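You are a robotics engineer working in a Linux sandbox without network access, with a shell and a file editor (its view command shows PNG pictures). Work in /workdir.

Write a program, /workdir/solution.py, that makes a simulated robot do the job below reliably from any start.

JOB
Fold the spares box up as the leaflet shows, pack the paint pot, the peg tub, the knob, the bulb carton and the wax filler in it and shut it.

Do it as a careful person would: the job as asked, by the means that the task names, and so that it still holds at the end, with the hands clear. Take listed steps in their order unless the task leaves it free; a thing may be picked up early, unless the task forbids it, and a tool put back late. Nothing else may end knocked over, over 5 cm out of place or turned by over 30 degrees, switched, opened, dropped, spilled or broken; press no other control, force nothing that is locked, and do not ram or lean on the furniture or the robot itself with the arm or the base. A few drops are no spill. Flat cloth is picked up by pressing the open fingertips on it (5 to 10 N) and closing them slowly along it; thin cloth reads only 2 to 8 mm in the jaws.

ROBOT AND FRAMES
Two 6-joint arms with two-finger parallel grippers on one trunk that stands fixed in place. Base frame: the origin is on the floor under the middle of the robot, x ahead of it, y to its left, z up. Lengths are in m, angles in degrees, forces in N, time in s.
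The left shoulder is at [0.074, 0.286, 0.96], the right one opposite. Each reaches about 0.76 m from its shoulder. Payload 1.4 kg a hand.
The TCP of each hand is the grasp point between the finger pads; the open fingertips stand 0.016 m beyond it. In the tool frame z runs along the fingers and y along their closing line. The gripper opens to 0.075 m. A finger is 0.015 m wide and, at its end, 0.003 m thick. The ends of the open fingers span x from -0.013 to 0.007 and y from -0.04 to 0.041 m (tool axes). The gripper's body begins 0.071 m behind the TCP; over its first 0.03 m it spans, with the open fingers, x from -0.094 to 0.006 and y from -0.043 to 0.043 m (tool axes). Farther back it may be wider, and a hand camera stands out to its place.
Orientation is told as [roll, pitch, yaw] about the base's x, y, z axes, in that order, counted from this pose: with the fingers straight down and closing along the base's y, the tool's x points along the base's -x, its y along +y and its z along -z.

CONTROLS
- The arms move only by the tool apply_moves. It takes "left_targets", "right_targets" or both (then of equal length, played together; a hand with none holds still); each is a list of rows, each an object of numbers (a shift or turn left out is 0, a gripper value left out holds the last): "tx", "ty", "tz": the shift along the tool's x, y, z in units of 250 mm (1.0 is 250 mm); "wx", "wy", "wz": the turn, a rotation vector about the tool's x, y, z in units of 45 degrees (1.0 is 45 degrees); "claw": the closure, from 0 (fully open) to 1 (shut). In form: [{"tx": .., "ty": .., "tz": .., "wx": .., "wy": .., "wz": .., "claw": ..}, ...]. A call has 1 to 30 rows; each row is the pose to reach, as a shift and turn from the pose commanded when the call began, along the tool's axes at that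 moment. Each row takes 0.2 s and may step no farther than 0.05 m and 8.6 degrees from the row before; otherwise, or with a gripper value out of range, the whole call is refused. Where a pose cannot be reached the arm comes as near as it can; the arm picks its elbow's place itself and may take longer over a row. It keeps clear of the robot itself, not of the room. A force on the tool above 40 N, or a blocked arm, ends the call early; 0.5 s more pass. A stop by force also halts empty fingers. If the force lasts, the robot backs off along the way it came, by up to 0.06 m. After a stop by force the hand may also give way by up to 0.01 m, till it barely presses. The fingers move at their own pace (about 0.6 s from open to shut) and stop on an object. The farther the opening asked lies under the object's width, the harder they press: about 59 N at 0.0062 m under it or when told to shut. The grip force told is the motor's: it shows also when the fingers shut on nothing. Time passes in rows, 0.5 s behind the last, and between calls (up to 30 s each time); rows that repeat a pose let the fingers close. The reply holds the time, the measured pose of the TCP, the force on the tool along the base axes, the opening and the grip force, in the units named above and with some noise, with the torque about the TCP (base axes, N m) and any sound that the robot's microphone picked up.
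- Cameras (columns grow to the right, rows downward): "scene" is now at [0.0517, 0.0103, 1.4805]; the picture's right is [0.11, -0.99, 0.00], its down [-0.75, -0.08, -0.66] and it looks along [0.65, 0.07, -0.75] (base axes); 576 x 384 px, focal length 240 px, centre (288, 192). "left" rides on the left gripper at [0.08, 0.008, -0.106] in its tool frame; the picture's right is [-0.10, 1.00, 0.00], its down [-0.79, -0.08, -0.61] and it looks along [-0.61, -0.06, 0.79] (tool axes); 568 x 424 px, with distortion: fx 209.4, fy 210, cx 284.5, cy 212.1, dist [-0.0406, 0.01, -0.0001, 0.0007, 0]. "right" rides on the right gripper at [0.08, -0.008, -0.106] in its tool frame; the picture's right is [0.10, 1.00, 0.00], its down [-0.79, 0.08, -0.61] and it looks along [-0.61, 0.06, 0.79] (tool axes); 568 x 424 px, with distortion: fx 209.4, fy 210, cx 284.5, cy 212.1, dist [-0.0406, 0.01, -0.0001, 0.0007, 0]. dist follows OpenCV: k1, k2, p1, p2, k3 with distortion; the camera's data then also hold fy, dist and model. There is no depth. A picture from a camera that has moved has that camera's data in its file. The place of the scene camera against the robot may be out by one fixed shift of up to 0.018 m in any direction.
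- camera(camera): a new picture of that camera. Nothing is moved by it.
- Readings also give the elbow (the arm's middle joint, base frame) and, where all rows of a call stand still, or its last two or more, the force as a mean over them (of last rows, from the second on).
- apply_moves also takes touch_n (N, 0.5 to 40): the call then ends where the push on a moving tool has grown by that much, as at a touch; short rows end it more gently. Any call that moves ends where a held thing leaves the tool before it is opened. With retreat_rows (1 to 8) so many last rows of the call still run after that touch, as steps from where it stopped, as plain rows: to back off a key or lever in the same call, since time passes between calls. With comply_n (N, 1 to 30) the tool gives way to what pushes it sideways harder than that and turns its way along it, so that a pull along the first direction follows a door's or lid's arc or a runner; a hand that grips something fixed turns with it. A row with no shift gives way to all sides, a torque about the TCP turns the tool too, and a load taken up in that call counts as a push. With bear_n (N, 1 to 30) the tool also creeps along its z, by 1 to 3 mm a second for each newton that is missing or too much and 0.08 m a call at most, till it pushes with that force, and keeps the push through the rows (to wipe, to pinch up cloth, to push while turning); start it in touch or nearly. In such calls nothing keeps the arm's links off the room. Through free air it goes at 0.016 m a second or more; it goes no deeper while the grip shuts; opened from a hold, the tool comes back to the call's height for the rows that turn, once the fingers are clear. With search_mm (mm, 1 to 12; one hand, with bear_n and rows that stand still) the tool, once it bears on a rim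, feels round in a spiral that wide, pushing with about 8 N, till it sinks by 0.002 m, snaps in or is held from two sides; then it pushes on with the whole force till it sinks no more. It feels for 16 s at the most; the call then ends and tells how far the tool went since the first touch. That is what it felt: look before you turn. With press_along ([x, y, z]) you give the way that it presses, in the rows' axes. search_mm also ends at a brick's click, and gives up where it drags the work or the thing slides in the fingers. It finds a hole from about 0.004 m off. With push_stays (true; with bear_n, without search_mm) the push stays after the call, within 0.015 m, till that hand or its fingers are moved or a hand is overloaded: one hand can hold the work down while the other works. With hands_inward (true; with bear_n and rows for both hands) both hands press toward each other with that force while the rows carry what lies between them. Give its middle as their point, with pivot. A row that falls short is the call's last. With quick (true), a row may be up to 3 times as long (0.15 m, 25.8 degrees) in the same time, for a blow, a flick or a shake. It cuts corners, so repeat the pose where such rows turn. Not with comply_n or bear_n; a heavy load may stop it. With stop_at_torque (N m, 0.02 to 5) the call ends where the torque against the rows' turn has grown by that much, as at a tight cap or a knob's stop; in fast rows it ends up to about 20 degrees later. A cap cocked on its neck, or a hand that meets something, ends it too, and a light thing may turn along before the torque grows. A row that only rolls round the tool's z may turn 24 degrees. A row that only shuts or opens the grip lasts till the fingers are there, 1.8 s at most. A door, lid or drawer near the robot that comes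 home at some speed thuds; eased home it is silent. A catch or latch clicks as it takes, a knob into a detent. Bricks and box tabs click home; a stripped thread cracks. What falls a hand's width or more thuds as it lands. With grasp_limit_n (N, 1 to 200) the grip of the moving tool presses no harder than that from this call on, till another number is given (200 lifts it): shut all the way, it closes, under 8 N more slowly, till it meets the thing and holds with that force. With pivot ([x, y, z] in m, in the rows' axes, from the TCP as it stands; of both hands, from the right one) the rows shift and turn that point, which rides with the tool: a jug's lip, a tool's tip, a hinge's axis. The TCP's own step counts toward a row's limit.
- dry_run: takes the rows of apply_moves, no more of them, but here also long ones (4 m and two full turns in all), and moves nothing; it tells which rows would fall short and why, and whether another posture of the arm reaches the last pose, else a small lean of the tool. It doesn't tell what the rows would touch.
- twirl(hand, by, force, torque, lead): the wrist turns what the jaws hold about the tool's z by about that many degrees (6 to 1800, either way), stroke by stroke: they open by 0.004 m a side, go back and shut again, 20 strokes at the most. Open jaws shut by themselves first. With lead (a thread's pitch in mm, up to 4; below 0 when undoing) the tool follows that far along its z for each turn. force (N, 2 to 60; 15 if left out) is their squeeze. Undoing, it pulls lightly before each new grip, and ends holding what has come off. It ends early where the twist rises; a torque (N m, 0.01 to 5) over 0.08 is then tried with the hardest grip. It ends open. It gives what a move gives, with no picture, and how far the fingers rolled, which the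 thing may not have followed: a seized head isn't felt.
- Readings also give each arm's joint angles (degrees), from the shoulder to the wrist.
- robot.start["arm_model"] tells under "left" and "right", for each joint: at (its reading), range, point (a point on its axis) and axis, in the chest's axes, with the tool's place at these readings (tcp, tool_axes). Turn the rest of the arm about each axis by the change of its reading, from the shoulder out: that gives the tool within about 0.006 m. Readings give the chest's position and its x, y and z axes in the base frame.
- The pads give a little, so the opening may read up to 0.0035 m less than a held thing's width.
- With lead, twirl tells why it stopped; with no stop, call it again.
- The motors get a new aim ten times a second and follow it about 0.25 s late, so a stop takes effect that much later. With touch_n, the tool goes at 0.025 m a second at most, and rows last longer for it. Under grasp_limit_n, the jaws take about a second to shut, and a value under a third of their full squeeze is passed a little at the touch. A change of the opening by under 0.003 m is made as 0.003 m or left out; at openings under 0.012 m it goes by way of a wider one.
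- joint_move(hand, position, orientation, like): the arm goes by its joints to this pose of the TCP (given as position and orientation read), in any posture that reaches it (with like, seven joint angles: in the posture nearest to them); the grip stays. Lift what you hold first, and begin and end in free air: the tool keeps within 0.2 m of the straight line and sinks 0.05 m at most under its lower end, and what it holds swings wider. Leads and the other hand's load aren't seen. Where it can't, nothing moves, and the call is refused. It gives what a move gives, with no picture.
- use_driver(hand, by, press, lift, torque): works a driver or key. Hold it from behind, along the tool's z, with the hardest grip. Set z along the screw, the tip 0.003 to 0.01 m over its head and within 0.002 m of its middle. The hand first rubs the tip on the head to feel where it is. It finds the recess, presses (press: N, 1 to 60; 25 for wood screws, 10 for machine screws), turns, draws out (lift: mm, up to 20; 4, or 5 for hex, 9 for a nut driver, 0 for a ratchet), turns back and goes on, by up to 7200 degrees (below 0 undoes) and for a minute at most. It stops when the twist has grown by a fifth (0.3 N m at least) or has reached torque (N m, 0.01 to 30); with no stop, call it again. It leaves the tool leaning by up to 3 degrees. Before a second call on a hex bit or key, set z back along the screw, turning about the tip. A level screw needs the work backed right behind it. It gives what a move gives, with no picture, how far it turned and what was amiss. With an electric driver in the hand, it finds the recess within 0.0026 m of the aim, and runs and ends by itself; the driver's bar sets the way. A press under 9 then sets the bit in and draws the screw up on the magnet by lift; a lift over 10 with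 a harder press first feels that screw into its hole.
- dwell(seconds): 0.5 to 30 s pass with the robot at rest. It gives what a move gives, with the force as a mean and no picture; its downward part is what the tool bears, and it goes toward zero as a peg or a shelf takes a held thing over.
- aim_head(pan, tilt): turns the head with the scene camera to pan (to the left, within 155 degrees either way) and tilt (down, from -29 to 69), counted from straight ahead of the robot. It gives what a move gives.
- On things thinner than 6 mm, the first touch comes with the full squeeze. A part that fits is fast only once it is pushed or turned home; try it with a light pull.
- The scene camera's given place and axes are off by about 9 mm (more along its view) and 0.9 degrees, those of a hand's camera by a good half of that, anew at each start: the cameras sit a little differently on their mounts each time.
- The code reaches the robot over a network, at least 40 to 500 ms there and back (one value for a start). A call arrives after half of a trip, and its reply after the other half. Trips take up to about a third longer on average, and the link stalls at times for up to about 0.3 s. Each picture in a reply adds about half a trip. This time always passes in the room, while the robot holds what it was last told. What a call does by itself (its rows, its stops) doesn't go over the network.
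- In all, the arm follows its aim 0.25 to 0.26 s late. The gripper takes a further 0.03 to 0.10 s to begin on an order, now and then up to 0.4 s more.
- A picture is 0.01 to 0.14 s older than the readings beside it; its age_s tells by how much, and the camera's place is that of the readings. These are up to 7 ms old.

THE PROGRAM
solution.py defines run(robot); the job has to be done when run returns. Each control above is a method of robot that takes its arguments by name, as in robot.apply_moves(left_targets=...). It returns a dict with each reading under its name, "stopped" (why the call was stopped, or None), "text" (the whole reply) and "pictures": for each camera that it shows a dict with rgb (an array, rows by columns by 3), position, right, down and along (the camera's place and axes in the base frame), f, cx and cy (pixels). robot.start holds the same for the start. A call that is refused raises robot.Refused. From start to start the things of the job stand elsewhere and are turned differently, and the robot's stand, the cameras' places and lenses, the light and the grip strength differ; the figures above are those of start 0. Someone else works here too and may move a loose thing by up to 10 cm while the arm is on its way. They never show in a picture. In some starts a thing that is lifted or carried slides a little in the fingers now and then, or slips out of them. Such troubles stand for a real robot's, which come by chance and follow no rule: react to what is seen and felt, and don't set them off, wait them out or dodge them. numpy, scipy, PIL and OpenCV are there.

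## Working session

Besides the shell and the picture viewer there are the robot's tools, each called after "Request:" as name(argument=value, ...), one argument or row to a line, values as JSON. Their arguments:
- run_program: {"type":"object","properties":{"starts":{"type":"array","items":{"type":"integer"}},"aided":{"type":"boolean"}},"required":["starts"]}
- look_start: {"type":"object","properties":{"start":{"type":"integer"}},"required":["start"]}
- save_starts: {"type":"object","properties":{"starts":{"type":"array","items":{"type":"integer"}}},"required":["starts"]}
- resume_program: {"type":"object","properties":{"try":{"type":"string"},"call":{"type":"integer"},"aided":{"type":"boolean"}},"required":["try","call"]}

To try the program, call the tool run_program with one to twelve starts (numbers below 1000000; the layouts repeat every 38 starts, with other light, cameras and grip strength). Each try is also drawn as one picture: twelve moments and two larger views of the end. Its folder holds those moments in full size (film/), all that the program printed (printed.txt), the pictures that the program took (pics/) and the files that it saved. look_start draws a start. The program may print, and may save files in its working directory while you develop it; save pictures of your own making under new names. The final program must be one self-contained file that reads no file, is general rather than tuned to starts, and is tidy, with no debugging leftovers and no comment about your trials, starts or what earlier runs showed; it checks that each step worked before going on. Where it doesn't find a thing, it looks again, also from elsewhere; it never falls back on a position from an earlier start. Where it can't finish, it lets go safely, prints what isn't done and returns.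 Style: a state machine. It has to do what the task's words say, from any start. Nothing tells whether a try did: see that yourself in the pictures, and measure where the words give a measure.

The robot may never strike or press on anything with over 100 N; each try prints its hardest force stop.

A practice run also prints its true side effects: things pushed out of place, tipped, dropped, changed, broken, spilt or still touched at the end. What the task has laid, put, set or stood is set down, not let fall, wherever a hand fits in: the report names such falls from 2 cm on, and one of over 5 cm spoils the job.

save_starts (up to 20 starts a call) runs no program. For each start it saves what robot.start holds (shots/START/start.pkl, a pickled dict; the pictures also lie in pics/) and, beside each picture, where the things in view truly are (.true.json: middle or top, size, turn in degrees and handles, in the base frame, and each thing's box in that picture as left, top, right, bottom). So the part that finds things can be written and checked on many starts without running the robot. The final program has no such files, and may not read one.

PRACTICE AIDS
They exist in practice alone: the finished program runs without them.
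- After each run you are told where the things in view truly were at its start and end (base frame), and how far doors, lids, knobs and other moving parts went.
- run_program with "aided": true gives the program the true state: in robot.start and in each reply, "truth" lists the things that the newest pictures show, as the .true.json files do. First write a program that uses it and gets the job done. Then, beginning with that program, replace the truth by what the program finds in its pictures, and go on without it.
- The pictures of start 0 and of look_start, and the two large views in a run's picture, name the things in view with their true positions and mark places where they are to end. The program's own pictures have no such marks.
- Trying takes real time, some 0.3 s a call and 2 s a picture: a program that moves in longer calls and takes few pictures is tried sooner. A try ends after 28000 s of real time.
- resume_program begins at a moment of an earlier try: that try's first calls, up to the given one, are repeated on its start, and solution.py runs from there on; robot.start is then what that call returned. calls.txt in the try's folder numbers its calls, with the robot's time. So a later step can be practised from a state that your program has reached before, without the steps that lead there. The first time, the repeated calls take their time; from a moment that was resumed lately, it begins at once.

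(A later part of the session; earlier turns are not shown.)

```bash
cd /workdir; cat src/7_performer.py src/9_job.py
```

```text
# ---------------------------------------------------------------------------------------------
# Carrying the steps out
# ---------------------------------------------------------------------------------------------

class Performer:
    """Carries steps out with the rig, and keeps track of the box."""

    def __init__(self, rig, planner, box):
        self.rig, self.planner, self.box = rig, planner, box

    def angle(self, name):
        return self.box.angles[name]

    def expect(self, angles):
        self.box = self.box.changed(angles)

    def move(self, side, poses, gap=None, step=0.02):
        self.rig.move(side, self.box.pose @ np.array(poses), gap, step)

    def travel(self, side, pose, gap=None, **load):
        """Take a hand through free air to a pose in the work frame."""
        rig, goal = self.rig, self.rig.arms[side].nearest_joints(pose)
        rig.swing(side, self.planner.route(side, rig.joints(side), goal, rig.joints(-side), self.box,
                                           **load), gap)

    def reach(self, side, pose, gap):
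        self.travel(side, self.box.pose @ pose, gap)

    def leave(self, side):
        if norm(vector_from(inv(self.rig.pose(side)) @ parked_pose(side))) > 0.06:
            self.travel(side, parked_pose(side), FULL_GAP)

    def higher_first(self):
        return sorted(SIDE_NAME, key=lambda side: -self.rig.pose(side)[2, 3])

    def withdraw(self):
        """Ease off, let go, draw back and park. A hand that is stopped tries again later."""
        rig = self.rig
        for side in SIDE_NAME:
            with contextlib.suppress(Setback):
                rig.move(side, [rig.pose(side)])
        for side in SIDE_NAME:
            if rig.grips(side):
                with contextlib.suppress(Setback):
                    rig.jaws(side, rig.gap(side) + 0.022)
        for back, aside in ((0.04, 0), (0, 0), (0, 0.04)):
            for side in self.higher_first():
                clear = shift(y=aside * side) @ backed(rig.pose(side), back)
                if rig.pose(side)[2, 3] < (0.15 if back else 0.06):
                    with contextlib.suppress(Setback):
                        rig.move(side, [clear, raised(clear, 0.06)], step=0.012)
        for side in self.higher_first() * 2:
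            with contextlib.suppress(Setback):
                self.leave(side)

    def tip(self, side):
        return (inv(self.box.pose) @ self.rig.pose(side))[:3, 3]

    def arrived(self, side, pose, within):
        if norm(self.tip(side) - pose[:3, 3]) > within:
            raise Setback(f'the {SIDE_NAME[side]} hand has slipped off the card')

    def table_offset(self, side, pose):
        """Press lightly on the table, and tell how much higher than in this pose the hand stays."""
        self.press(side, raised(pose, -0.003), 2)
        return np.clip(self.tip(side)[2] - pose[2, 3], -0.002, 0.008)

    def wait(self, seconds):
        self.rig.wait(seconds)

    def jaws(self, side, gap, force=200):
        return self.rig.jaws(side, gap, force)

    def heard(self, sound):
        """Whether there was such a sound since the hands last came clear."""
        return sound in self.rig.sounds

    def grip(self, side, reads):
        gap = self.rig.jaws(side, 0.0)
        if not reads[0] < gap < reads[1]:
            raise Setback(f'the jaws read {gap * 1000:.0f} mm where they should hold the card')

    def aims(self, side, poses, forces):
        """Where to aim a hand for it to push with these forces at these poses of the box frame."""
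        forces = np.array(forces) @ self.box.pose[:3, :3].T
        return [self.rig.arms[side].pushing(self.box.pose @ pose, force) for pose, force in zip(poses, forces)]

    def push(self, side, poses, forces, step=0.01):
        self.rig.move(side, self.aims(side, poses, forces), step=step)

    def press(self, side, pose, force):
        self.push(side, [pose], [-force * Z], 0.005)

    def follower(self, side):
        """The box gives with the hand that holds or backs it. Returns a function that notes this."""
        rest, held = self.box.pose, self.rig.pose(side)

        def follow():
            now = self.rig.pose(side)
            turned = np.degrees(vector_from(now @ inv(held))[5]) * self.rig.grips(side)
            self.box = self.box.changed(
                pose=shift(*(now - held)[:2, 3]) @ turn(Z, turned, held[:3, 3]) @ rest)
        return follow

    def lever(self, side, path, stride, most):
        """Follow a path against a crease, with no more than so many newtons. The arms are soft:
        the hand is led on from where it has got to."""
        path = np.array(path)
        points = path[:, :3, 3]
        lengths = np.r_[0, np.cumsum(norm(np.diff(points, axis=0), axis=1))]
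        tangents = unit(np.gradient(points, axis=0))
        follow, force, last = self.follower(-side), 0.0, -stride
        while force <= most:
            follow()
            at = norm(points - self.tip(side), axis=1).argmin()
            if lengths[at] > lengths[-1] - stride / 4:
                return
            gain, last = (lengths[at] - last) / stride, max(last, lengths[at])
            force = max(0.0, force + np.interp(gain, (0.2, 0.9, 2), (1, 0, -1.5)))
            ahead = min(np.searchsorted(lengths, lengths[at] + stride), len(path) - 1)
            self.push(side, [path[ahead]], [force * tangents[(at + ahead) // 2]], 0.015)
        if lengths[at] < lengths[-1] - stride:
            raise Setback('the card does not give way')

    def steer(self, side, path, most):
        """Bring the fingertips to each pose in turn, against springy card, by aiming beyond it:
        by so much at the most, or more towards the lid."""
        follow, lead = self.follower(-side), np.zeros(3)
        for pose in path:
            for _ in range(4):
                self.move(side, [shift(*lead) @ pose], step=0.008)
                follow()
                miss = pose[:3, 3] - self.tip(side)
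                lead = np.clip(lead + 0.8 * miss, -most, [0.03, most, most])
                if norm(miss) < 0.002:
                    break

    def sink(self, side, pose):
        """Lower the hand against friction, no harder than it takes to get to the pose."""
        for force in range(0, 12, 2):
            self.press(side, pose, force)
            if self.tip(side)[2] < pose[2, 3] + 0.001:
                break
        self.move(side, [pose])

    def pinch(self, side, gap):
        """Squeeze and ease off, over and over, till the jaws come this close. Tells if they did."""
        for _ in range(12):
            if self.jaws(side, 0.0) < gap and self.rig.grip_force(side) > 42:
                return True
            self.jaws(side, self.rig.gap(side) + 0.004)
        return False

    def look(self, side):
        """Find the box again as this hand sees it, just before the hand goes for it."""
        pictures = [self.rig.picture(side), self.rig.picture()]
        sighting = Sighting(self.box, pictures, (OWN_CAMERA, OTHER_CAMERA), 0.35)
        if sighting.share < 0.55 or distance_between(place_of(sighting.box.pose), place_of(self.box.pose)) > 0.03:
            raise Setback('the box is not where it was')
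        self.box = sighting.box

    def inspect(self, doubtful=None):
        """Find the box and how far its creases are folded, and park the hands. Returns pictures."""
        order = self.higher_first()
        for views in (watching_pose, facing_pose):
            pictures = []
            for side in order:
                self.travel(side, views(side), FULL_GAP)
            for side in order:
                pictures.append(self.rig.picture(side))
                self.leave(side)
            pictures.insert(0, self.rig.picture())
            sighting = find_box(self.box, pictures, doubtful)
            if sighting.share > 0.62:
                self.box, self.rig.sounds = sighting.box, ''
                return pictures
        raise Setback('the box is not to be seen')

    def slide(self, goal):
        """Slide the box towards a place, as far as the hands can without a new hold."""
        holds, reads, path = self.planner.slide_holds(self.box, self.planner.slide_path(self.box, goal))
        for side, hold in holds.items():
            if reads:
                take(self, side, hold, 0.04, reads)
            else:
                self.reach(side, off_edge(side, hold, 0.05), FULL_GAP)
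                self.look(side)
        path += (place_of(self.box.pose) - path[0]) * np.linspace(1, 0, len(path))[:, None]
        shifts = inv(self.box.pose) @ placed(*path.T)
        if reads:
            self.move(side, shifts @ hold, step=0.015)
            self.box = self.box.changed(pose=placed(*path[-1]))
            let_go(self, side, hold)
        else:
            self.slide_blank(holds, shifts)

    def slide_blank(self, holds, shifts):
        """Carry the flat blank over the table between the pads of both hands. A fingertip that
        digs in is aimed higher, and one that leaves the table lower."""
        for side, hold in holds.items():
            meet_edge(self, side, hold, [0.5])
        levels, rises = {side: self.tip(side)[2] for side in holds}, dict.fromkeys(holds, 0.0)
        for pose in self.box.pose @ shifts:
            self.box = self.box.changed(pose=pose)
            self.rig.move_together({
                side: self.aims(side, [raised(hold, rises[side])], [[0, -4 * side, -1.5]])
                for side, hold in holds.items()}, step=0.012)
            for side in holds:
                digs, floats = self.rig.upward_force(side) - 5, self.tip(side)[2] - levels[side] - 0.001
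                rises[side] += min(0.001 * digs, 0.006) if digs > 0 else -np.clip(floats, 0, 0.003)
        self.rig.move_together({
            side: self.box.pose @ [off_edge(side, hold, height) for height in (0.004, 0.06)]
            for side, hold in holds.items()}, step=0.01)


# ---------------------------------------------------------------------------------------------
# The job as a state machine: each state is a method that returns the next one
# ---------------------------------------------------------------------------------------------

# A task: a crease and the angles of it at which the task is due, its moves, and the styles in
# which these can be made, the best first.
Task = collections.namedtuple('Task', 'crease due step styles')
STANDS = 35  # from this angle on, the jaws get round a flap without a scoop


def side_task(side):
    return Task(f'{SIDE_NAME[side]} side', (-90, STANDS), partial(fold_side, side=side),
                dict(pitch=(20, 30, 8, 38, -5), along=(0, -0.04, 0.04),
                     helper_pitch=(15, 30, 0, 40), helper_along=(0, 0.035, -0.045)))


def ear_task(side, end, due=(-90, 60)):
    return Task(f'{SIDE_NAME[side]} {end} ear', due, partial(fold_ear, side=side, end=end),
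                dict(pitch=(0, 10, -10, 20, -20), helper_pitch=(20,)))


def lid_flap_task(name):
    return Task(name, (-90, STANDS), partial(fold_lid_flap, name=name),
                dict(pitch=(30, 38, 20), share=(1, 0),
                     holder=(('front', 0), ('front', 20), ('side', 5), ('side', -10))))


def further_task(name, least):
    return Task(name, (STANDS, least), partial(fold_further, name=name),
                dict(side=(LEFT, RIGHT), pitch=(30, 20, 38, 10)))


# The leaflet's steps in their order; the tasks within one step are free.
LEAFLET = [
    {f'{name} further': further_task(name, 62) for name in ('left side', 'right side')},
    {f'{name} side': side_task(side) for side, name in SIDE_NAME.items()},
    {f'{name} {end} ear': ear_task(side, end)
     for side, name in SIDE_NAME.items() for end in ('front', 'back')},
    {'front wall': Task('front wall', (-90, 18), raise_front_wall,
                        dict(side=(LEFT, RIGHT), slide=(0.09, 0.05, 0.12), pitch=(-15,)))},
    {'inner wall': Task('inner wall', None, roll_front_wall,
                        dict(side=(RIGHT, LEFT), lean=(10, 0, 20), helper_pitch=(0, -15, 15)))},
    {name: lid_flap_task(name) for name in ('lid flap', 'left lid wing', 'right lid wing')},
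    {f'{name} further': further_task(name, least)
     for name, least in (('lid flap', 55), ('left lid wing', 78), ('right lid wing', 78))},
    {f'{name} back ear further': ear_task(side, 'back', (60, 74)) for side, name in SIDE_NAME.items()},
    {'back wall': Task('back wall', (-90, 25), raise_back_wall,
                       dict(side=(LEFT, RIGHT), pitch=(20, 30), lean=(0, 20), along=(0.04,)))},
    {'packing': Task(None, None, reach_into_box,
                     dict(side=(RIGHT, LEFT), pitch=(10, 25), heading=(0, 45)))},
    {'shutting': Task('lid', (-90, 160), shut_lid,
                      dict(side=(LEFT, RIGHT), pitch=(25, 35, 15), lean=(10, 20, 0)))},
    {'pressing': Task('lid', (160, 174), press_lid,
                      dict(side=(LEFT, RIGHT), pitch=(20, 35), lean=(10, 30)))}]
TASKS = {name: task for step in LEAFLET for name, task in step.items()}
LAST_STEPS = LEAFLET[-4:]  # all that can still be done once the lid has left the table
MOST_TRIES, MOST_SETBACKS = 7, 30


class Job:
    def __init__(self, robot):
        self.rig = Rig(robot)
        self.room = self.planner = self.do = self.packer = None
        self.due = self.task = self.style = self.just_folded = None
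        self.tries = collections.Counter()

    def run(self, state):
        while state:
            try:
                state = state()
            except Setback as setback:
                print(f'Setback: {setback}.')
                self.tries['setbacks'] += 1
                state = self.recover if self.tries['setbacks'] < MOST_SETBACKS else self.give_up

    def survey(self):
        """Clear the view, and find the blank, the table's edges and what else stands there."""
        rig = self.rig
        for side, arm in rig.arms.items():
            x, y, _ = rig.pose(side)[:3, 3]
            bearing = np.degrees(np.arctan2(y - arm.foot[1], 0.25))
            lifted = shift(max(x, 0.3), y, 0.3) @ turn(Z, bearing) @ leaning(side, pitch=30)
            rig.swing(side, [arm.joints_for(lifted), arm.joints_for(parked_pose(side))], FULL_GAP)
        rig.aim_head(HEAD_PANS[self.tries['setbacks'] % len(HEAD_PANS)])
        rig.scene_error, rig.colours = np.eye(4), {}
        picture = rig.picture()
        blank, poses, _ = fit_box(search_blank(picture), [picture],
                                  np.r_[0.02, 0.02, 4, FIXED_CREASES], [(0.012, 0.015)],
                                  (0.02, 0.02, 0.01, 0.006, 0.003, 0.003))
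        found, expected = agreement(blank, [picture], poses).sum(1)
        if found < max(60, 0.7 * expected):
            raise Setback('the flat blank is not to be seen')
        rig.scene_error, picture.pose = inv(picture.pose) @ poses[0], poses[0]
        rig.colours[None] = picture.card_colours(blank)
        self.room = Room(picture, blank)
        self.planner = Planner(rig, self.room)
        self.do = Performer(rig, self.planner, blank)
        self.packer = Packer(self.do)
        for name in SPARES:
            self.packer.find(name, [picture], 0.2)
        return self.calibrate

    def calibrate(self):
        """Let each hand see the blank from all sides, to learn where the hands truly are."""
        rig, blank, sightings, fingertips = self.rig, self.do.box, [], {}
        for side in rig.arms:
            pictures = []
            for pose in self.planner.calibration_views(side, blank):
                self.do.travel(side, pose, FULL_GAP)
                pictures.append(rig.picture(side))
                sighting = sight_blank(pictures[-1], blank)
                if sighting:
                    sightings.append((side, pictures[-1], *sighting))
                    if sum(seen[0] == side for seen in sightings) == 1:
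                        calibrate(rig, sightings, fingertips)
            self.do.leave(side)
            colours = [picture.colours for by, picture, *_ in sightings if by == side]
            if len(colours) < 5:
                raise Setback('the blank was not seen often enough')
            fingertips[side], rig.colours[side] = fingertip_pixels(pictures), np.median(colours, 0)
        picture = rig.picture()
        found, expected = agreement(blank, [picture], [picture.pose]).sum(1)
        if found < 0.7 * expected:
            raise Setback('the blank was moved')
        calibrate(rig, sightings, fingertips)
        self.due = []
        return self.inspect

    def inspect(self):
        """See how far the job has got, and take up the first step that is not done."""
        pictures = self.do.inspect(self.just_folded)
        self.just_folded = None
        if self.do.box.raised_lid() < 75:
            self.packer.take_stock(pictures)
        for step in LAST_STEPS if self.do.box.raised_lid() > 25 else LEAFLET:
            self.due = [name for name in step if self.is_due(name)]
            if self.due:
                return self.position
        print('Done: the box is folded, packed and shut.')
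        return None

    def is_due(self, name):
        box, task = self.do.box, TASKS[name]
        if name == 'packing':
            return len(self.packer.packed) < len(SPARES)
        if name == 'inner wall':
            return not box.is_locked(name)
        if name.endswith('front ear') and box.raised_front() > 25:
            return False
        angle = box.raised_lid() if task.crease == 'lid' else box.angles[task.crease]
        return task.due[0] <= angle < task.due[1]

    def best_task(self, plan):
        """Of the tasks that are due, the first with ample room, or else the one with the most."""
        plans = []
        for name in self.due:
            plans.append((*plan(TASKS[name].step, TASKS[name].styles, self.do.box), name))
            if plans[-1][0] > AMPLE - 0.008:
                break
        return max(plans, key=lambda plan: plan[0])

    def position(self):
        """Slide the box to where both arms can do one of the tasks that are due."""
        room, _, self.style, self.task = self.best_task(
            partial(self.planner.choose, places=place_of(self.do.box.pose)[None]))
        if room < ENOUGH:
            best, place, _, task = self.best_task(self.planner.best_place)
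            slides = self.tries[task, 'slide']
            if slides < 2 * MOST_TRIES and (best - room > 0.004 + 0.002 * slides or room < SCANT < best):
                self.tries[task, 'slide'] += 1
                self.do.slide(place)
                return self.inspect
        if self.style is None:
            return self.give_up
        return self.pack if self.task == 'packing' else self.fold

    def fold(self):
        """Make one fold; the next look at the box tells whether it has held."""
        self.tries[self.task] += 1
        if self.tries[self.task] > MOST_TRIES:
            return self.give_up
        self.just_folded = TASKS[self.task].crease
        self.planner.tried[TASKS[self.task].step, *self.style.values()] += 1
        TASKS[self.task].step(self.do, **self.style)
        return self.inspect

    def pack(self):
        """Move one spare into the box, or nearer to it."""
        if self.packer.missing():
            return self.seek
        name, plan = next_transfer(self.planner, self.do.box, self.packer.packed, self.style['side'])
        self.tries[name] += 1
        if self.tries[name] > 2 * MOST_TRIES:
            return self.give_up
        self.packer.transfer(name, plan)
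        return self.inspect

    def seek(self):
        """Look all over the table for what is missing: with the head, then with each hand."""
        def all_found(picture):
            return all([self.packer.find(name, [picture]) for name in self.packer.missing()])

        self.tries['seeking'] += 1
        rig = self.rig
        for side, view in self.packer.search_views():
            self.do.travel(side, view, FULL_GAP)
            found = all_found(rig.picture(side))
            self.do.leave(side)
            if found:
                break
        else:
            for pan in HEAD_PANS[::-1]:
                rig.aim_head(pan)
                all_found(rig.picture())
        if self.tries['seeking'] > 2 * MOST_TRIES or self.packer.missing():
            return self.give_up
        return self.pack

    def recover(self):
        """Let go of everything and draw back."""
        if self.due is None:
            return self.survey
        if self.task == 'inner wall' and self.do.heard('click'):
            self.do.expect(TRAY)
        self.do.withdraw()
        return self.inspect

    def give_up(self):
        """Let go of everything, and tell what is left to do."""
        if self.due is None:
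            print('Not done: anything, as the blank was not found.')
            return None
        self.do.withdraw()
        print('Not done:', ', '.join(name for name in TASKS if self.is_due(name)))
        return None


def run(robot):
    job = Job(robot)
    job.run(job.survey)
```

```bash
cd /workdir; cat src/3b_spares.py src/5b_packplan.py src/8_packer.py
```

```text
# ---------------------------------------------------------------------------------------------
# The spares
# ---------------------------------------------------------------------------------------------

SEEN_SHARE = 0.45  # so much of a spare's top has to show its colour


class Spare:
    """A spare's shape, the grip that it stands, its place in the box and its colour.

    Its frame is the middle of its underside, with x along its length. Each border (a, b, c) of
    its colour asks for a * redness + b * warmth > c, both counted from those of the card.
    """

    def __init__(self, squeeze, slot, borders, rings=None, size=None):
        self.squeeze, self.slot, self.borders, self.round = squeeze, slot, borders, bool(rings)
        if rings:
            self.hull = np.array([(radius * cos, radius * sin, height) for radius, height in rings
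                                  for cos, sin in map(cos_sin, range(0, 360, 30))])
        else:
            self.hull = size * np.array(list(itertools.product((-0.5, 0, 0.5), (-0.5, 0.5), (0, 1))))
        self.length, self.width, self.height = np.ptp(self.hull, axis=0)
        self.gap = min(FULL_GAP, self.width + 0.038)

    def clearance(self, pose, middles, radii):
        """How far balls (..., balls, 3) are from the spare at this pose."""
        local = carry(inv(pose), middles)
        corner = self.round * self.width / 2
        beside = abs(local[..., :2]) - [self.length / 2 - corner, self.width / 2 - corner]
        beside = np.maximum(norm(np.maximum(beside, 0), axis=-1) - corner, 0)
        return (np.hypot(beside, np.maximum(local[..., 2] - self.height, 0)) - radii).min(-1)

    def coloured(self, picture):
        """For each pixel, from 0 to 1, whether it has the spare's colour."""
        red, warm = picture.redness - picture.colours[2], picture.warmth - picture.colours[0]
        inside = np.min([(a * red + b * warm - c) / np.hypot(a, b) for a, b, c in self.borders], 0)
        lit = np.clip((picture.light - picture.colours[1] + 1.8) / 0.6, 0.3, 1)
        return (np.clip(0.5 + inside / 0.04, 0, 1) * lit * ~picture.fingers).astype(np.float32)

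    def evidence(self, picture, pose):
        """For each pixel: 1 if it has the spare's colour, -1 if one from round about the spare."""
        own = self.coloured(picture)
        inner, outer = (picture.silhouette(carry(pose, self.hull + grown * np.sign(self.hull) * [1, 1, 0]))
                        for grown in (0.012, 0.035))
        bins = tuple(np.int32(np.clip(image / 0.015 + 50, 0, 149))
                     for image in (picture.redness, picture.warmth))
        around = outer & ~inner & ~picture.fingers & (own < 0.2)
        counts = np.zeros((150, 150), np.float32)
        np.add.at(counts, (bins[0][around], bins[1][around]), 1 / max(around.sum(), 1))
        usual = np.clip(cv2.GaussianBlur(counts, (0, 0), 1.3)[bins] / 0.0015, 0, 1)
        return ((own + (1 - own) * (0.5 - 1.5 * usual)) * ~picture.fingers).astype(np.float32)

    def search(self, pictures, floors, weights):
        """The likeliest pose, given maps of what the spare may stand on and of where to expect it."""
        chart = 0
        for picture in pictures:
            pixels = picture.project(MAP_POINTS + (floors + 0.75 * self.height)[..., None] * Z)
            chart = chart + sample(self.coloured(picture), pixels) * picture.shows(pixels)
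        chart = cv2.GaussianBlur(chart, (0, 0), 2) - 0.8 * cv2.GaussianBlur(chart, (0, 0), 7)
        best = (chart * weights).argmax()
        return shift(*MAP_POINTS.reshape(-1, 3)[best, :2], floors.flat[best])

    def fit(self, pictures, pose, rise=0.0):
        """The pose that suits the pictures, up to `rise` above or below this one, and how much
        of the spare's top has its colour there. The top counts twice: labels are lower down."""
        def totals(images):
            return [np.cumsum(image, 1, dtype=np.float32) for image in images]

        def pose_at(place):
            return raised(placed(*place[:3]), pose[2, 3] + rise * np.tanh(place[3]))

        def shares(row_sums, place, hull):
            points = carry(pose_at(place), hull)
            return np.array([picture.sum_over(sums, points)
                             for picture, sums in zip(pictures, row_sums)]) / areas

        def misfit(place):
            both = shares(evidence, place, self.hull) + shares(evidence, place, top)
            return 0.03 * place[3] ** 2 - np.average(both, weights=np.sqrt(areas))

        top = np.maximum(self.hull, [-1, -1, 0.65 * self.height])
        whole = totals(np.ones(picture.light.shape) for picture in pictures)
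        place, areas = np.r_[place_of(pose), 0.0], 1.0
        areas = np.maximum(shares(whole, place, top), 1)
        for _ in range(2):
            evidence = totals(self.evidence(picture, pose_at(place)) for picture in pictures)
            start = min((place + [0, 0, yaw, 0] for yaw in range(0, 180, 15)), key=misfit)
            simplex = start + np.vstack([np.zeros(4), np.diag([0.005, 0.005, 10, 0.3])])
            place = minimize(misfit, start, method='Nelder-Mead',
                             options=dict(initial_simplex=simplex, xatol=0.3, fatol=3e-4)).x
        own = totals(self.coloured(picture) for picture in pictures)
        return pose_at(place), shares(own, place, top).max()

    def hold(self, pitch, lean):
        """A hand's pose on the spare, its open fingertips just clear of what the spare stands on."""
        pose = leaning(LEFT, lean, pitch) @ shift(0.003, 0, 0.01)
        corners = np.array(list(itertools.product((0.007, -0.01), (self.gap / 2, -self.gap / 2), [0])))
        return raised(pose, 0.2 * self.height + 0.001 - carry(pose, corners)[:, 2].min())


SPARES = {
    'paint pot': Spare(25, (0.043, 0.055), [(0, -1, 0.38), (-1, 0, 0.2)],
                       rings=[(0.018, 0), (0.018, 0.036)]),
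    'peg tub': Spare(20, (0.015, -0.006), [(1, 1, 0.15), (1, -0.2, 0.03), (-0.6, 1, -0.08)],
                     rings=[(0.021, 0), (0.021, 0.027)]),
    'knob': Spare(25, (0.048, -0.06), [(-2.75, 1, 0.15), (1, 0.4, -0.22)],
                  rings=[(0.008, 0), (0.015, 0.017), (0.015, 0.022), (0.008, 0.028)]),
    'bulb carton': Spare(10, (-0.016, 0.055), [(-1, -0.2, 0.25), (0.3, 1, -0.36)],
                         size=(0.052, 0.034, 0.032)),
    'wax filler': Spare(12, (-0.011, -0.06), [(1, -1, 0.27), (1, 0, 0.0)],
                        size=(0.068, 0.022, 0.02))}


# ---------------------------------------------------------------------------------------------
# Planning the packing
# ---------------------------------------------------------------------------------------------

HOLDS = list(itertools.product((10, 0, 20, -15, 30, 38, 45, 52), (0, 10, -10)))  # pitch and lean
HEADINGS = np.arange(-180, 180, 15.0)
OVER_WALL = 0.075  # how high a spare's underside is carried
INSIDE = np.array([[-0.048, -0.088], [0.066, 0.088]])  # what the lid's flap and wings leave free
Transfer = collections.namedtuple('Transfer', 'worth room side heading hold goal')


def reach_into_box(do, side, pitch, heading):
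    """What packing asks of the box's place: a hand gets to each spare's slot."""
    for spare in SPARES.values():
        pose = shift(*spare.slot) @ turn(Z, heading * spare.round) @ spare.hold(pitch, 0)
        do.move(side, [raised(pose, OVER_WALL), pose])


def free_slots(name, taken):
    """Free poses for a spare in the box frame, the nearest to its own slot first, and their costs."""
    spare = SPARES[name]
    offsets = np.array(list(itertools.product(span(-0.1, 0.1, 0.005), span(-0.16, 0.16, 0.01), (0, 90))))
    costs = abs(offsets) @ [0.1, 0.1, 5e-5 + spare.round]
    poses = raised(placed(*(offsets + [*spare.slot, 0]).T), CARD)
    hull = carry(poses, spare.hull)
    free = ((hull[..., :2] > INSIDE[0]) & (hull[..., :2] < INSIDE[1])).all((-1, -2)) & (costs < 1)
    for other, pose in taken.items():
        free[free] = SPARES[other].clearance(pose, hull[free], 0) > 0.006
    order = np.flatnonzero(free)[costs[free].argsort()]
    return poses[order], costs[order]


class PackPlan:
    """How one spare gets from where it stands into the box, or else to a handier spot."""

    def __init__(self, planner, box, packed, name):
        self.planner, self.box, self.packed = planner, box, packed
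        self.name, self.spare = name, SPARES[name]
        self.start = planner.room.spares[name]
        self.room = copy.copy(planner.room)
        self.room.spares = ({other: pose for other, pose in planner.room.spares.items() if other != name}
                            | {other: box.pose @ pose for other, pose in packed.items()})
        self.holds = np.array([self.spare.hold(*hold) for hold in HOLDS])
        self.hold_costs = abs(np.array(HOLDS) - [10, 0]) @ [1e-4, 4e-4]

    def hand_room(self, side, poses, gap):
        """The room of a hand that comes down to each pose; fingers need less than the rest."""
        room = self.planner.arms[side].reach(np.stack([poses, raised(poses, OVER_WALL)]))[1].min(0)
        alive, hand = room > 0, hand_balls(gap)
        middles, radii = carry(poses[alive], hand[:, :3]), hand[:, 3]
        fingers = np.arange(len(hand)) < 2 * len(FINGER_BALLS)
        middles[..., fingers, 2] = np.maximum(middles[..., fingers, 2], 0.018) + 0.004
        body = self.planner.arm_room(side, poses[alive], parked_pose(-side), HAND_BALLS)
        off_table = (middles[..., 2] - radii)[..., ~fingers].min(-1)
        radii = radii - 0.008 * fingers
        room[alive] = np.min([room[alive], body, off_table, self.box.clearance(middles, radii),
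                              self.room.clearance(middles, radii)], 0)
        return np.minimum(room, AMPLE - 0.008)

    def slots(self):
        """Poses in the box that leave room for the spares to come, and their costs."""
        def leaves_room(pose):
            taken = self.packed | {self.name: pose}
            for name in sorted(SPARES.keys() - taken.keys(), key=lambda name: -SPARES[name].length):
                poses = free_slots(name, taken)[0]
                if not len(poses):
                    return False
                taken[name] = poses[0]
            return True

        poses, costs = free_slots(self.name, self.packed)
        some = [k for k in range(len(poses)) if k < 3 or k % (1 + len(poses) // 14) == 0]
        some = [k for k in some if leaves_room(poses[k])] or some
        return self.box.pose @ poses[some], costs[some]

    def spots(self, side):
        """Free poses on the table from which this arm can pack, and their costs."""
        points = MAP_POINTS[54:130:6, ::6].reshape(-1, 3)
        free = np.minimum(Room.read(self.room.on_table, points) - 0.02, Room.read(self.room.to_board, points))
        for things in (self.room, self.box):
            free = np.minimum(free, things.clearance(points[:, None] + 0.03 * Z, np.zeros(1)) * 1.6)
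        far = norm(points - self.planner.arms[side].foot * [1, 1, 0], axis=1)
        costs = 0.15 * np.maximum(abs(far - 0.37) - 0.05, 0) + 0.01 * norm(points - self.start[:3, 3], axis=1)
        costs[(free < 0.047) | (self.box.clearance(points[:, None], np.zeros(1)) < 0.06)] = 1
        order = costs.argsort()[:16:2]
        return shift(*points[order].T), costs[order]

    def best(self, side, goals, costs, headings):
        """The best transfer by this arm to one of these poses, turned by one of these headings."""
        askew = abs(wrap(HEADINGS, 180)) * (not self.spare.round)
        picks = self.hand_room(side, self.start @ turn(Z, HEADINGS)[:, None] @ self.holds, self.spare.gap)
        pick_worth = picks - np.where(askew > 46, 1, 2e-4 * askew)[:, None]
        pick_worth += 0.01 * self.planner.arms[side].reach(self.start @ turn(Z, HEADINGS) @ self.holds[0])[1][:, None]
        holds = np.argsort(self.hold_costs - pick_worth.max(0))[:8]
        goals = (goals[:, None] @ turn(Z, headings)).reshape(-1, 4, 4)
        lays = self.hand_room(side, goals[:, None] @ self.holds[holds], self.spare.width + 0.012)
        lay_worth = lays - np.repeat(costs, len(headings))[:, None]
        lay_worth += 0.01 * self.planner.arms[side].reach(goals @ self.holds[0])[1][:, None]
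        plans = []
        for column, hold in enumerate(holds):
            pick, lay = pick_worth[:, hold].argmax(), lay_worth[:, column].argmax()
            room = min(picks[pick, hold], lays[lay, column])
            worth = pick_worth[pick, hold] + lay_worth[lay, column] + room - self.hold_costs[hold]
            plans.append(Transfer(worth, room, side, HEADINGS[pick], self.holds[hold], goals[lay]))
        return max(plans, key=lambda plan: plan.worth)

    def into_box(self, side):
        slots = self.slots()
        if not len(slots[0]):
            raise Setback('there is no room left in the box')
        return self.best(side, *slots, HEADINGS if self.spare.round else np.array([0.0, 180.0]))

    def nearer(self, side, packer):
        return self.best(side, *self.spots(packer), HEADINGS)


def next_transfer(planner, box, packed, packer):
    """The spare to move next and how: straight into the box if any can go there with ease."""
    names = sorted(planner.room.spares, key=lambda name: norm(
        planner.room.spares[name][:2, 3] - planner.arms[packer].foot[:2]))
    plans, options = {name: PackPlan(planner, box, packed, name) for name in names}, []
    for direct in (True, False):
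        for name, side in itertools.product(names, (packer, -packer)):
            transfer = plans[name].into_box(side) if direct else plans[name].nearer(side, packer)
            if direct or norm((transfer.goal - plans[name].start)[:2, 3]) > 0.08:
                options.append((name, transfer))
                if transfer.room > ENOUGH and transfer.worth > 2.5 * ENOUGH:
                    return options[-1]
    return max(options, key=lambda option: option[1].worth)


class Packer:
    """Keeps track of the spares, and moves them."""

    def __init__(self, do):
        self.do, self.rig, self.room = do, do.rig, do.planner.room
        self.packed = {}  # their poses in the box frame
        self.last_known = dict.fromkeys(SPARES, MAP_POINTS[self.room.board].mean(0))

    def where(self, name):
        return self.do.box.pose @ self.packed[name] if name in self.packed else self.room.spares[name]

    def missing(self):
        return [name for name in SPARES if name not in self.packed | self.room.spares]

    def forget(self, name, last_known):
        self.packed.pop(name, None)
        self.room.spares.pop(name, None)
        self.last_known[name] = last_known

    def note(self, name, pose):
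        self.forget(name, pose[:3, 3])
        if in_box(self.do.box, pose[None, :3, 3])[0]:
            self.packed[name] = inv(self.do.box.pose) @ pose
        else:
            self.room.spares[name] = pose

    def find(self, name, pictures, within=2.0, rise=0.0):
        """Look for a spare, first of all where it was. Tells whether it was seen."""
        spare, room = SPARES[name], self.room
        last = self.where(name)[:3, 3] if name in self.packed else self.last_known[name]
        away = norm((MAP_POINTS - last)[..., :2], axis=-1)
        likely = (room.on_table > 0) & (room.to_tall > 0.02) | (room.to_board < 0.02)
        weights = (likely & (away < within) & (MAP_POINTS[..., 0] > BEAM_FRONT)) / (1 + (away / 0.15) ** 2)
        floors = np.where(in_box(self.do.box, MAP_POINTS), CARD, room.board * BOARD_HEIGHT)
        pose, share = spare.fit(pictures, spare.search(pictures, floors, weights), rise)
        if share > SEEN_SHARE:
            self.note(name, pose)
        return share > SEEN_SHARE

    def take_stock(self, pictures):
        """See where each spare is now. One counts as packed only while it is seen in the box."""
        for name in SPARES:
            seen = any(self.find(name, [picture], 0.14) for picture in pictures)
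            if name in self.packed and not seen:
                self.forget(name, self.where(name)[:3, 3])

    def search_views(self):
        """Hands and their poses from which to see the table, the nearest to the missing first."""
        views = [(side, turn(Z, -side * bearing, arm.foot) @ shift(arm.foot[0] + out, arm.foot[1], 0.2)
                  @ leaning(side, pitch=pitch))
                 for side, arm in self.rig.arms.items() for bearing in range(-20, 61, 20)
                 for out, pitch in ((0.33, 0), (0.5, 30))]
        views = [(side, view) for side, view in views
                 if self.do.planner.arm_room(side, view, parked_pose(-side)) > ENOUGH]
        last = self.last_known[self.missing()[0]]
        return sorted(views, key=lambda view: norm(view[1][:3, 3] - last))

    def look_closely(self, name, side, grasp):
        """See a spare from beside and from above the grasp. Tells whether it was seen."""
        above = raised(backed(grasp, 0.02), 0.065)
        aside = raised(above, 0.03) @ shift(y=np.array([0.09, -0.09, 0.05, -0.05]))
        room = self.do.planner.arm_room(side, aside, parked_pose(-side))
        balls = hand_balls(FULL_GAP)
        room = np.minimum(room, self.do.box.clearance(carry(aside, balls[:, :3]), balls[:, 3]))
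        pictures = []
        for view in (aside[np.minimum(room, ENOUGH).argmax()], above):
            self.do.travel(side, view, FULL_GAP)
            pictures.append(self.rig.picture(side))
        planned = self.where(name)
        if not self.find(name, pictures[1:], 0.14):
            return False
        return norm((self.where(name) - planned)[:2, 3]) > 0.04 or self.find(name, pictures, 0.03, 0.018)

    def holds(self, side, spare):
        return 0.55 * spare.width < self.rig.gap(side) < spare.width + 0.006

    def set_down(self, side, spare, pose):
        """Lower a spare till it stands, let go and rise."""
        rig = self.rig
        rig.move(side, [raised(pose, 0.015)], step=0.012)
        for depth in span(0, 0.028, 0.004):
            rig.move(side, [raised(pose, -depth)], step=0.005)
            height = rig.pose(side)[2, 3] - pose[2, 3]
            if height > 0.005 - depth:
                break
        rig.move(side, [raised(pose, height - 0.002)])
        rig.jaws(side, rig.gap(side) + 0.014, spare.squeeze)
        rig.move(side, [raised(pose, OVER_WALL)], step=0.015)

    def transfer(self, name, plan):
        """Move a spare as planned, unless a close look shows that it stands otherwise."""
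        rig, spare, side, planned = self.rig, SPARES[name], plan.side, self.where(name)
        if not self.look_closely(name, side, planned @ turn(Z, plan.heading) @ plan.hold):
            self.forget(name, planned[:3, 3])
            return
        seen = self.where(name)
        turned = wrap(place_of(seen)[2] - place_of(planned)[2], 180) * (not spare.round)
        if norm((seen - planned)[:2, 3]) > 0.025 or abs(turned) > 20:
            return
        grasp = shift(*seen[:3, 3]) @ turn(Z, place_of(planned)[2] + turned + plan.heading) @ plan.hold
        lifted = raised(grasp, OVER_WALL - seen[2, 3])
        rig.move(side, [raised(grasp, 0.045)], spare.gap)
        rig.move(side, [grasp, grasp], step=0.01)
        rig.jaws(side, 0.0, spare.squeeze)
        if not self.holds(side, spare):
            raise Setback(f'the jaws missed the {name}')
        goal, box = plan.goal, self.do.box
        load = np.c_[carry(inv(plan.hold), spare.hull[::2]), np.zeros(len(spare.hull[::2]))]
        self.forget(name, seen[:3, 3])
        try:
            rig.move(side, [lifted], step=0.012)
            self.do.travel(side, raised(goal @ plan.hold, OVER_WALL), load=load)
            if in_box(box, goal[None, :3, 3])[0]:
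                self.do.look(side)
                goal = self.do.box.pose @ inv(box.pose) @ goal
            self.set_down(side, spare, goal @ plan.hold)
            self.note(name, goal)
        except Setback:
            self.forget(name, rig.pose(side)[:3, 3])
            rig.wait(1)
            if self.holds(side, spare) and rig.grip_force(side) > 3:
                rig.move(side, [raised(rig.pose(side), max(0, lifted[2, 3] - rig.pose(side)[2, 3]))])
                self.do.travel(side, lifted, load=load)
                self.set_down(side, spare, grasp)
                self.note(name, seen)
            raise
```

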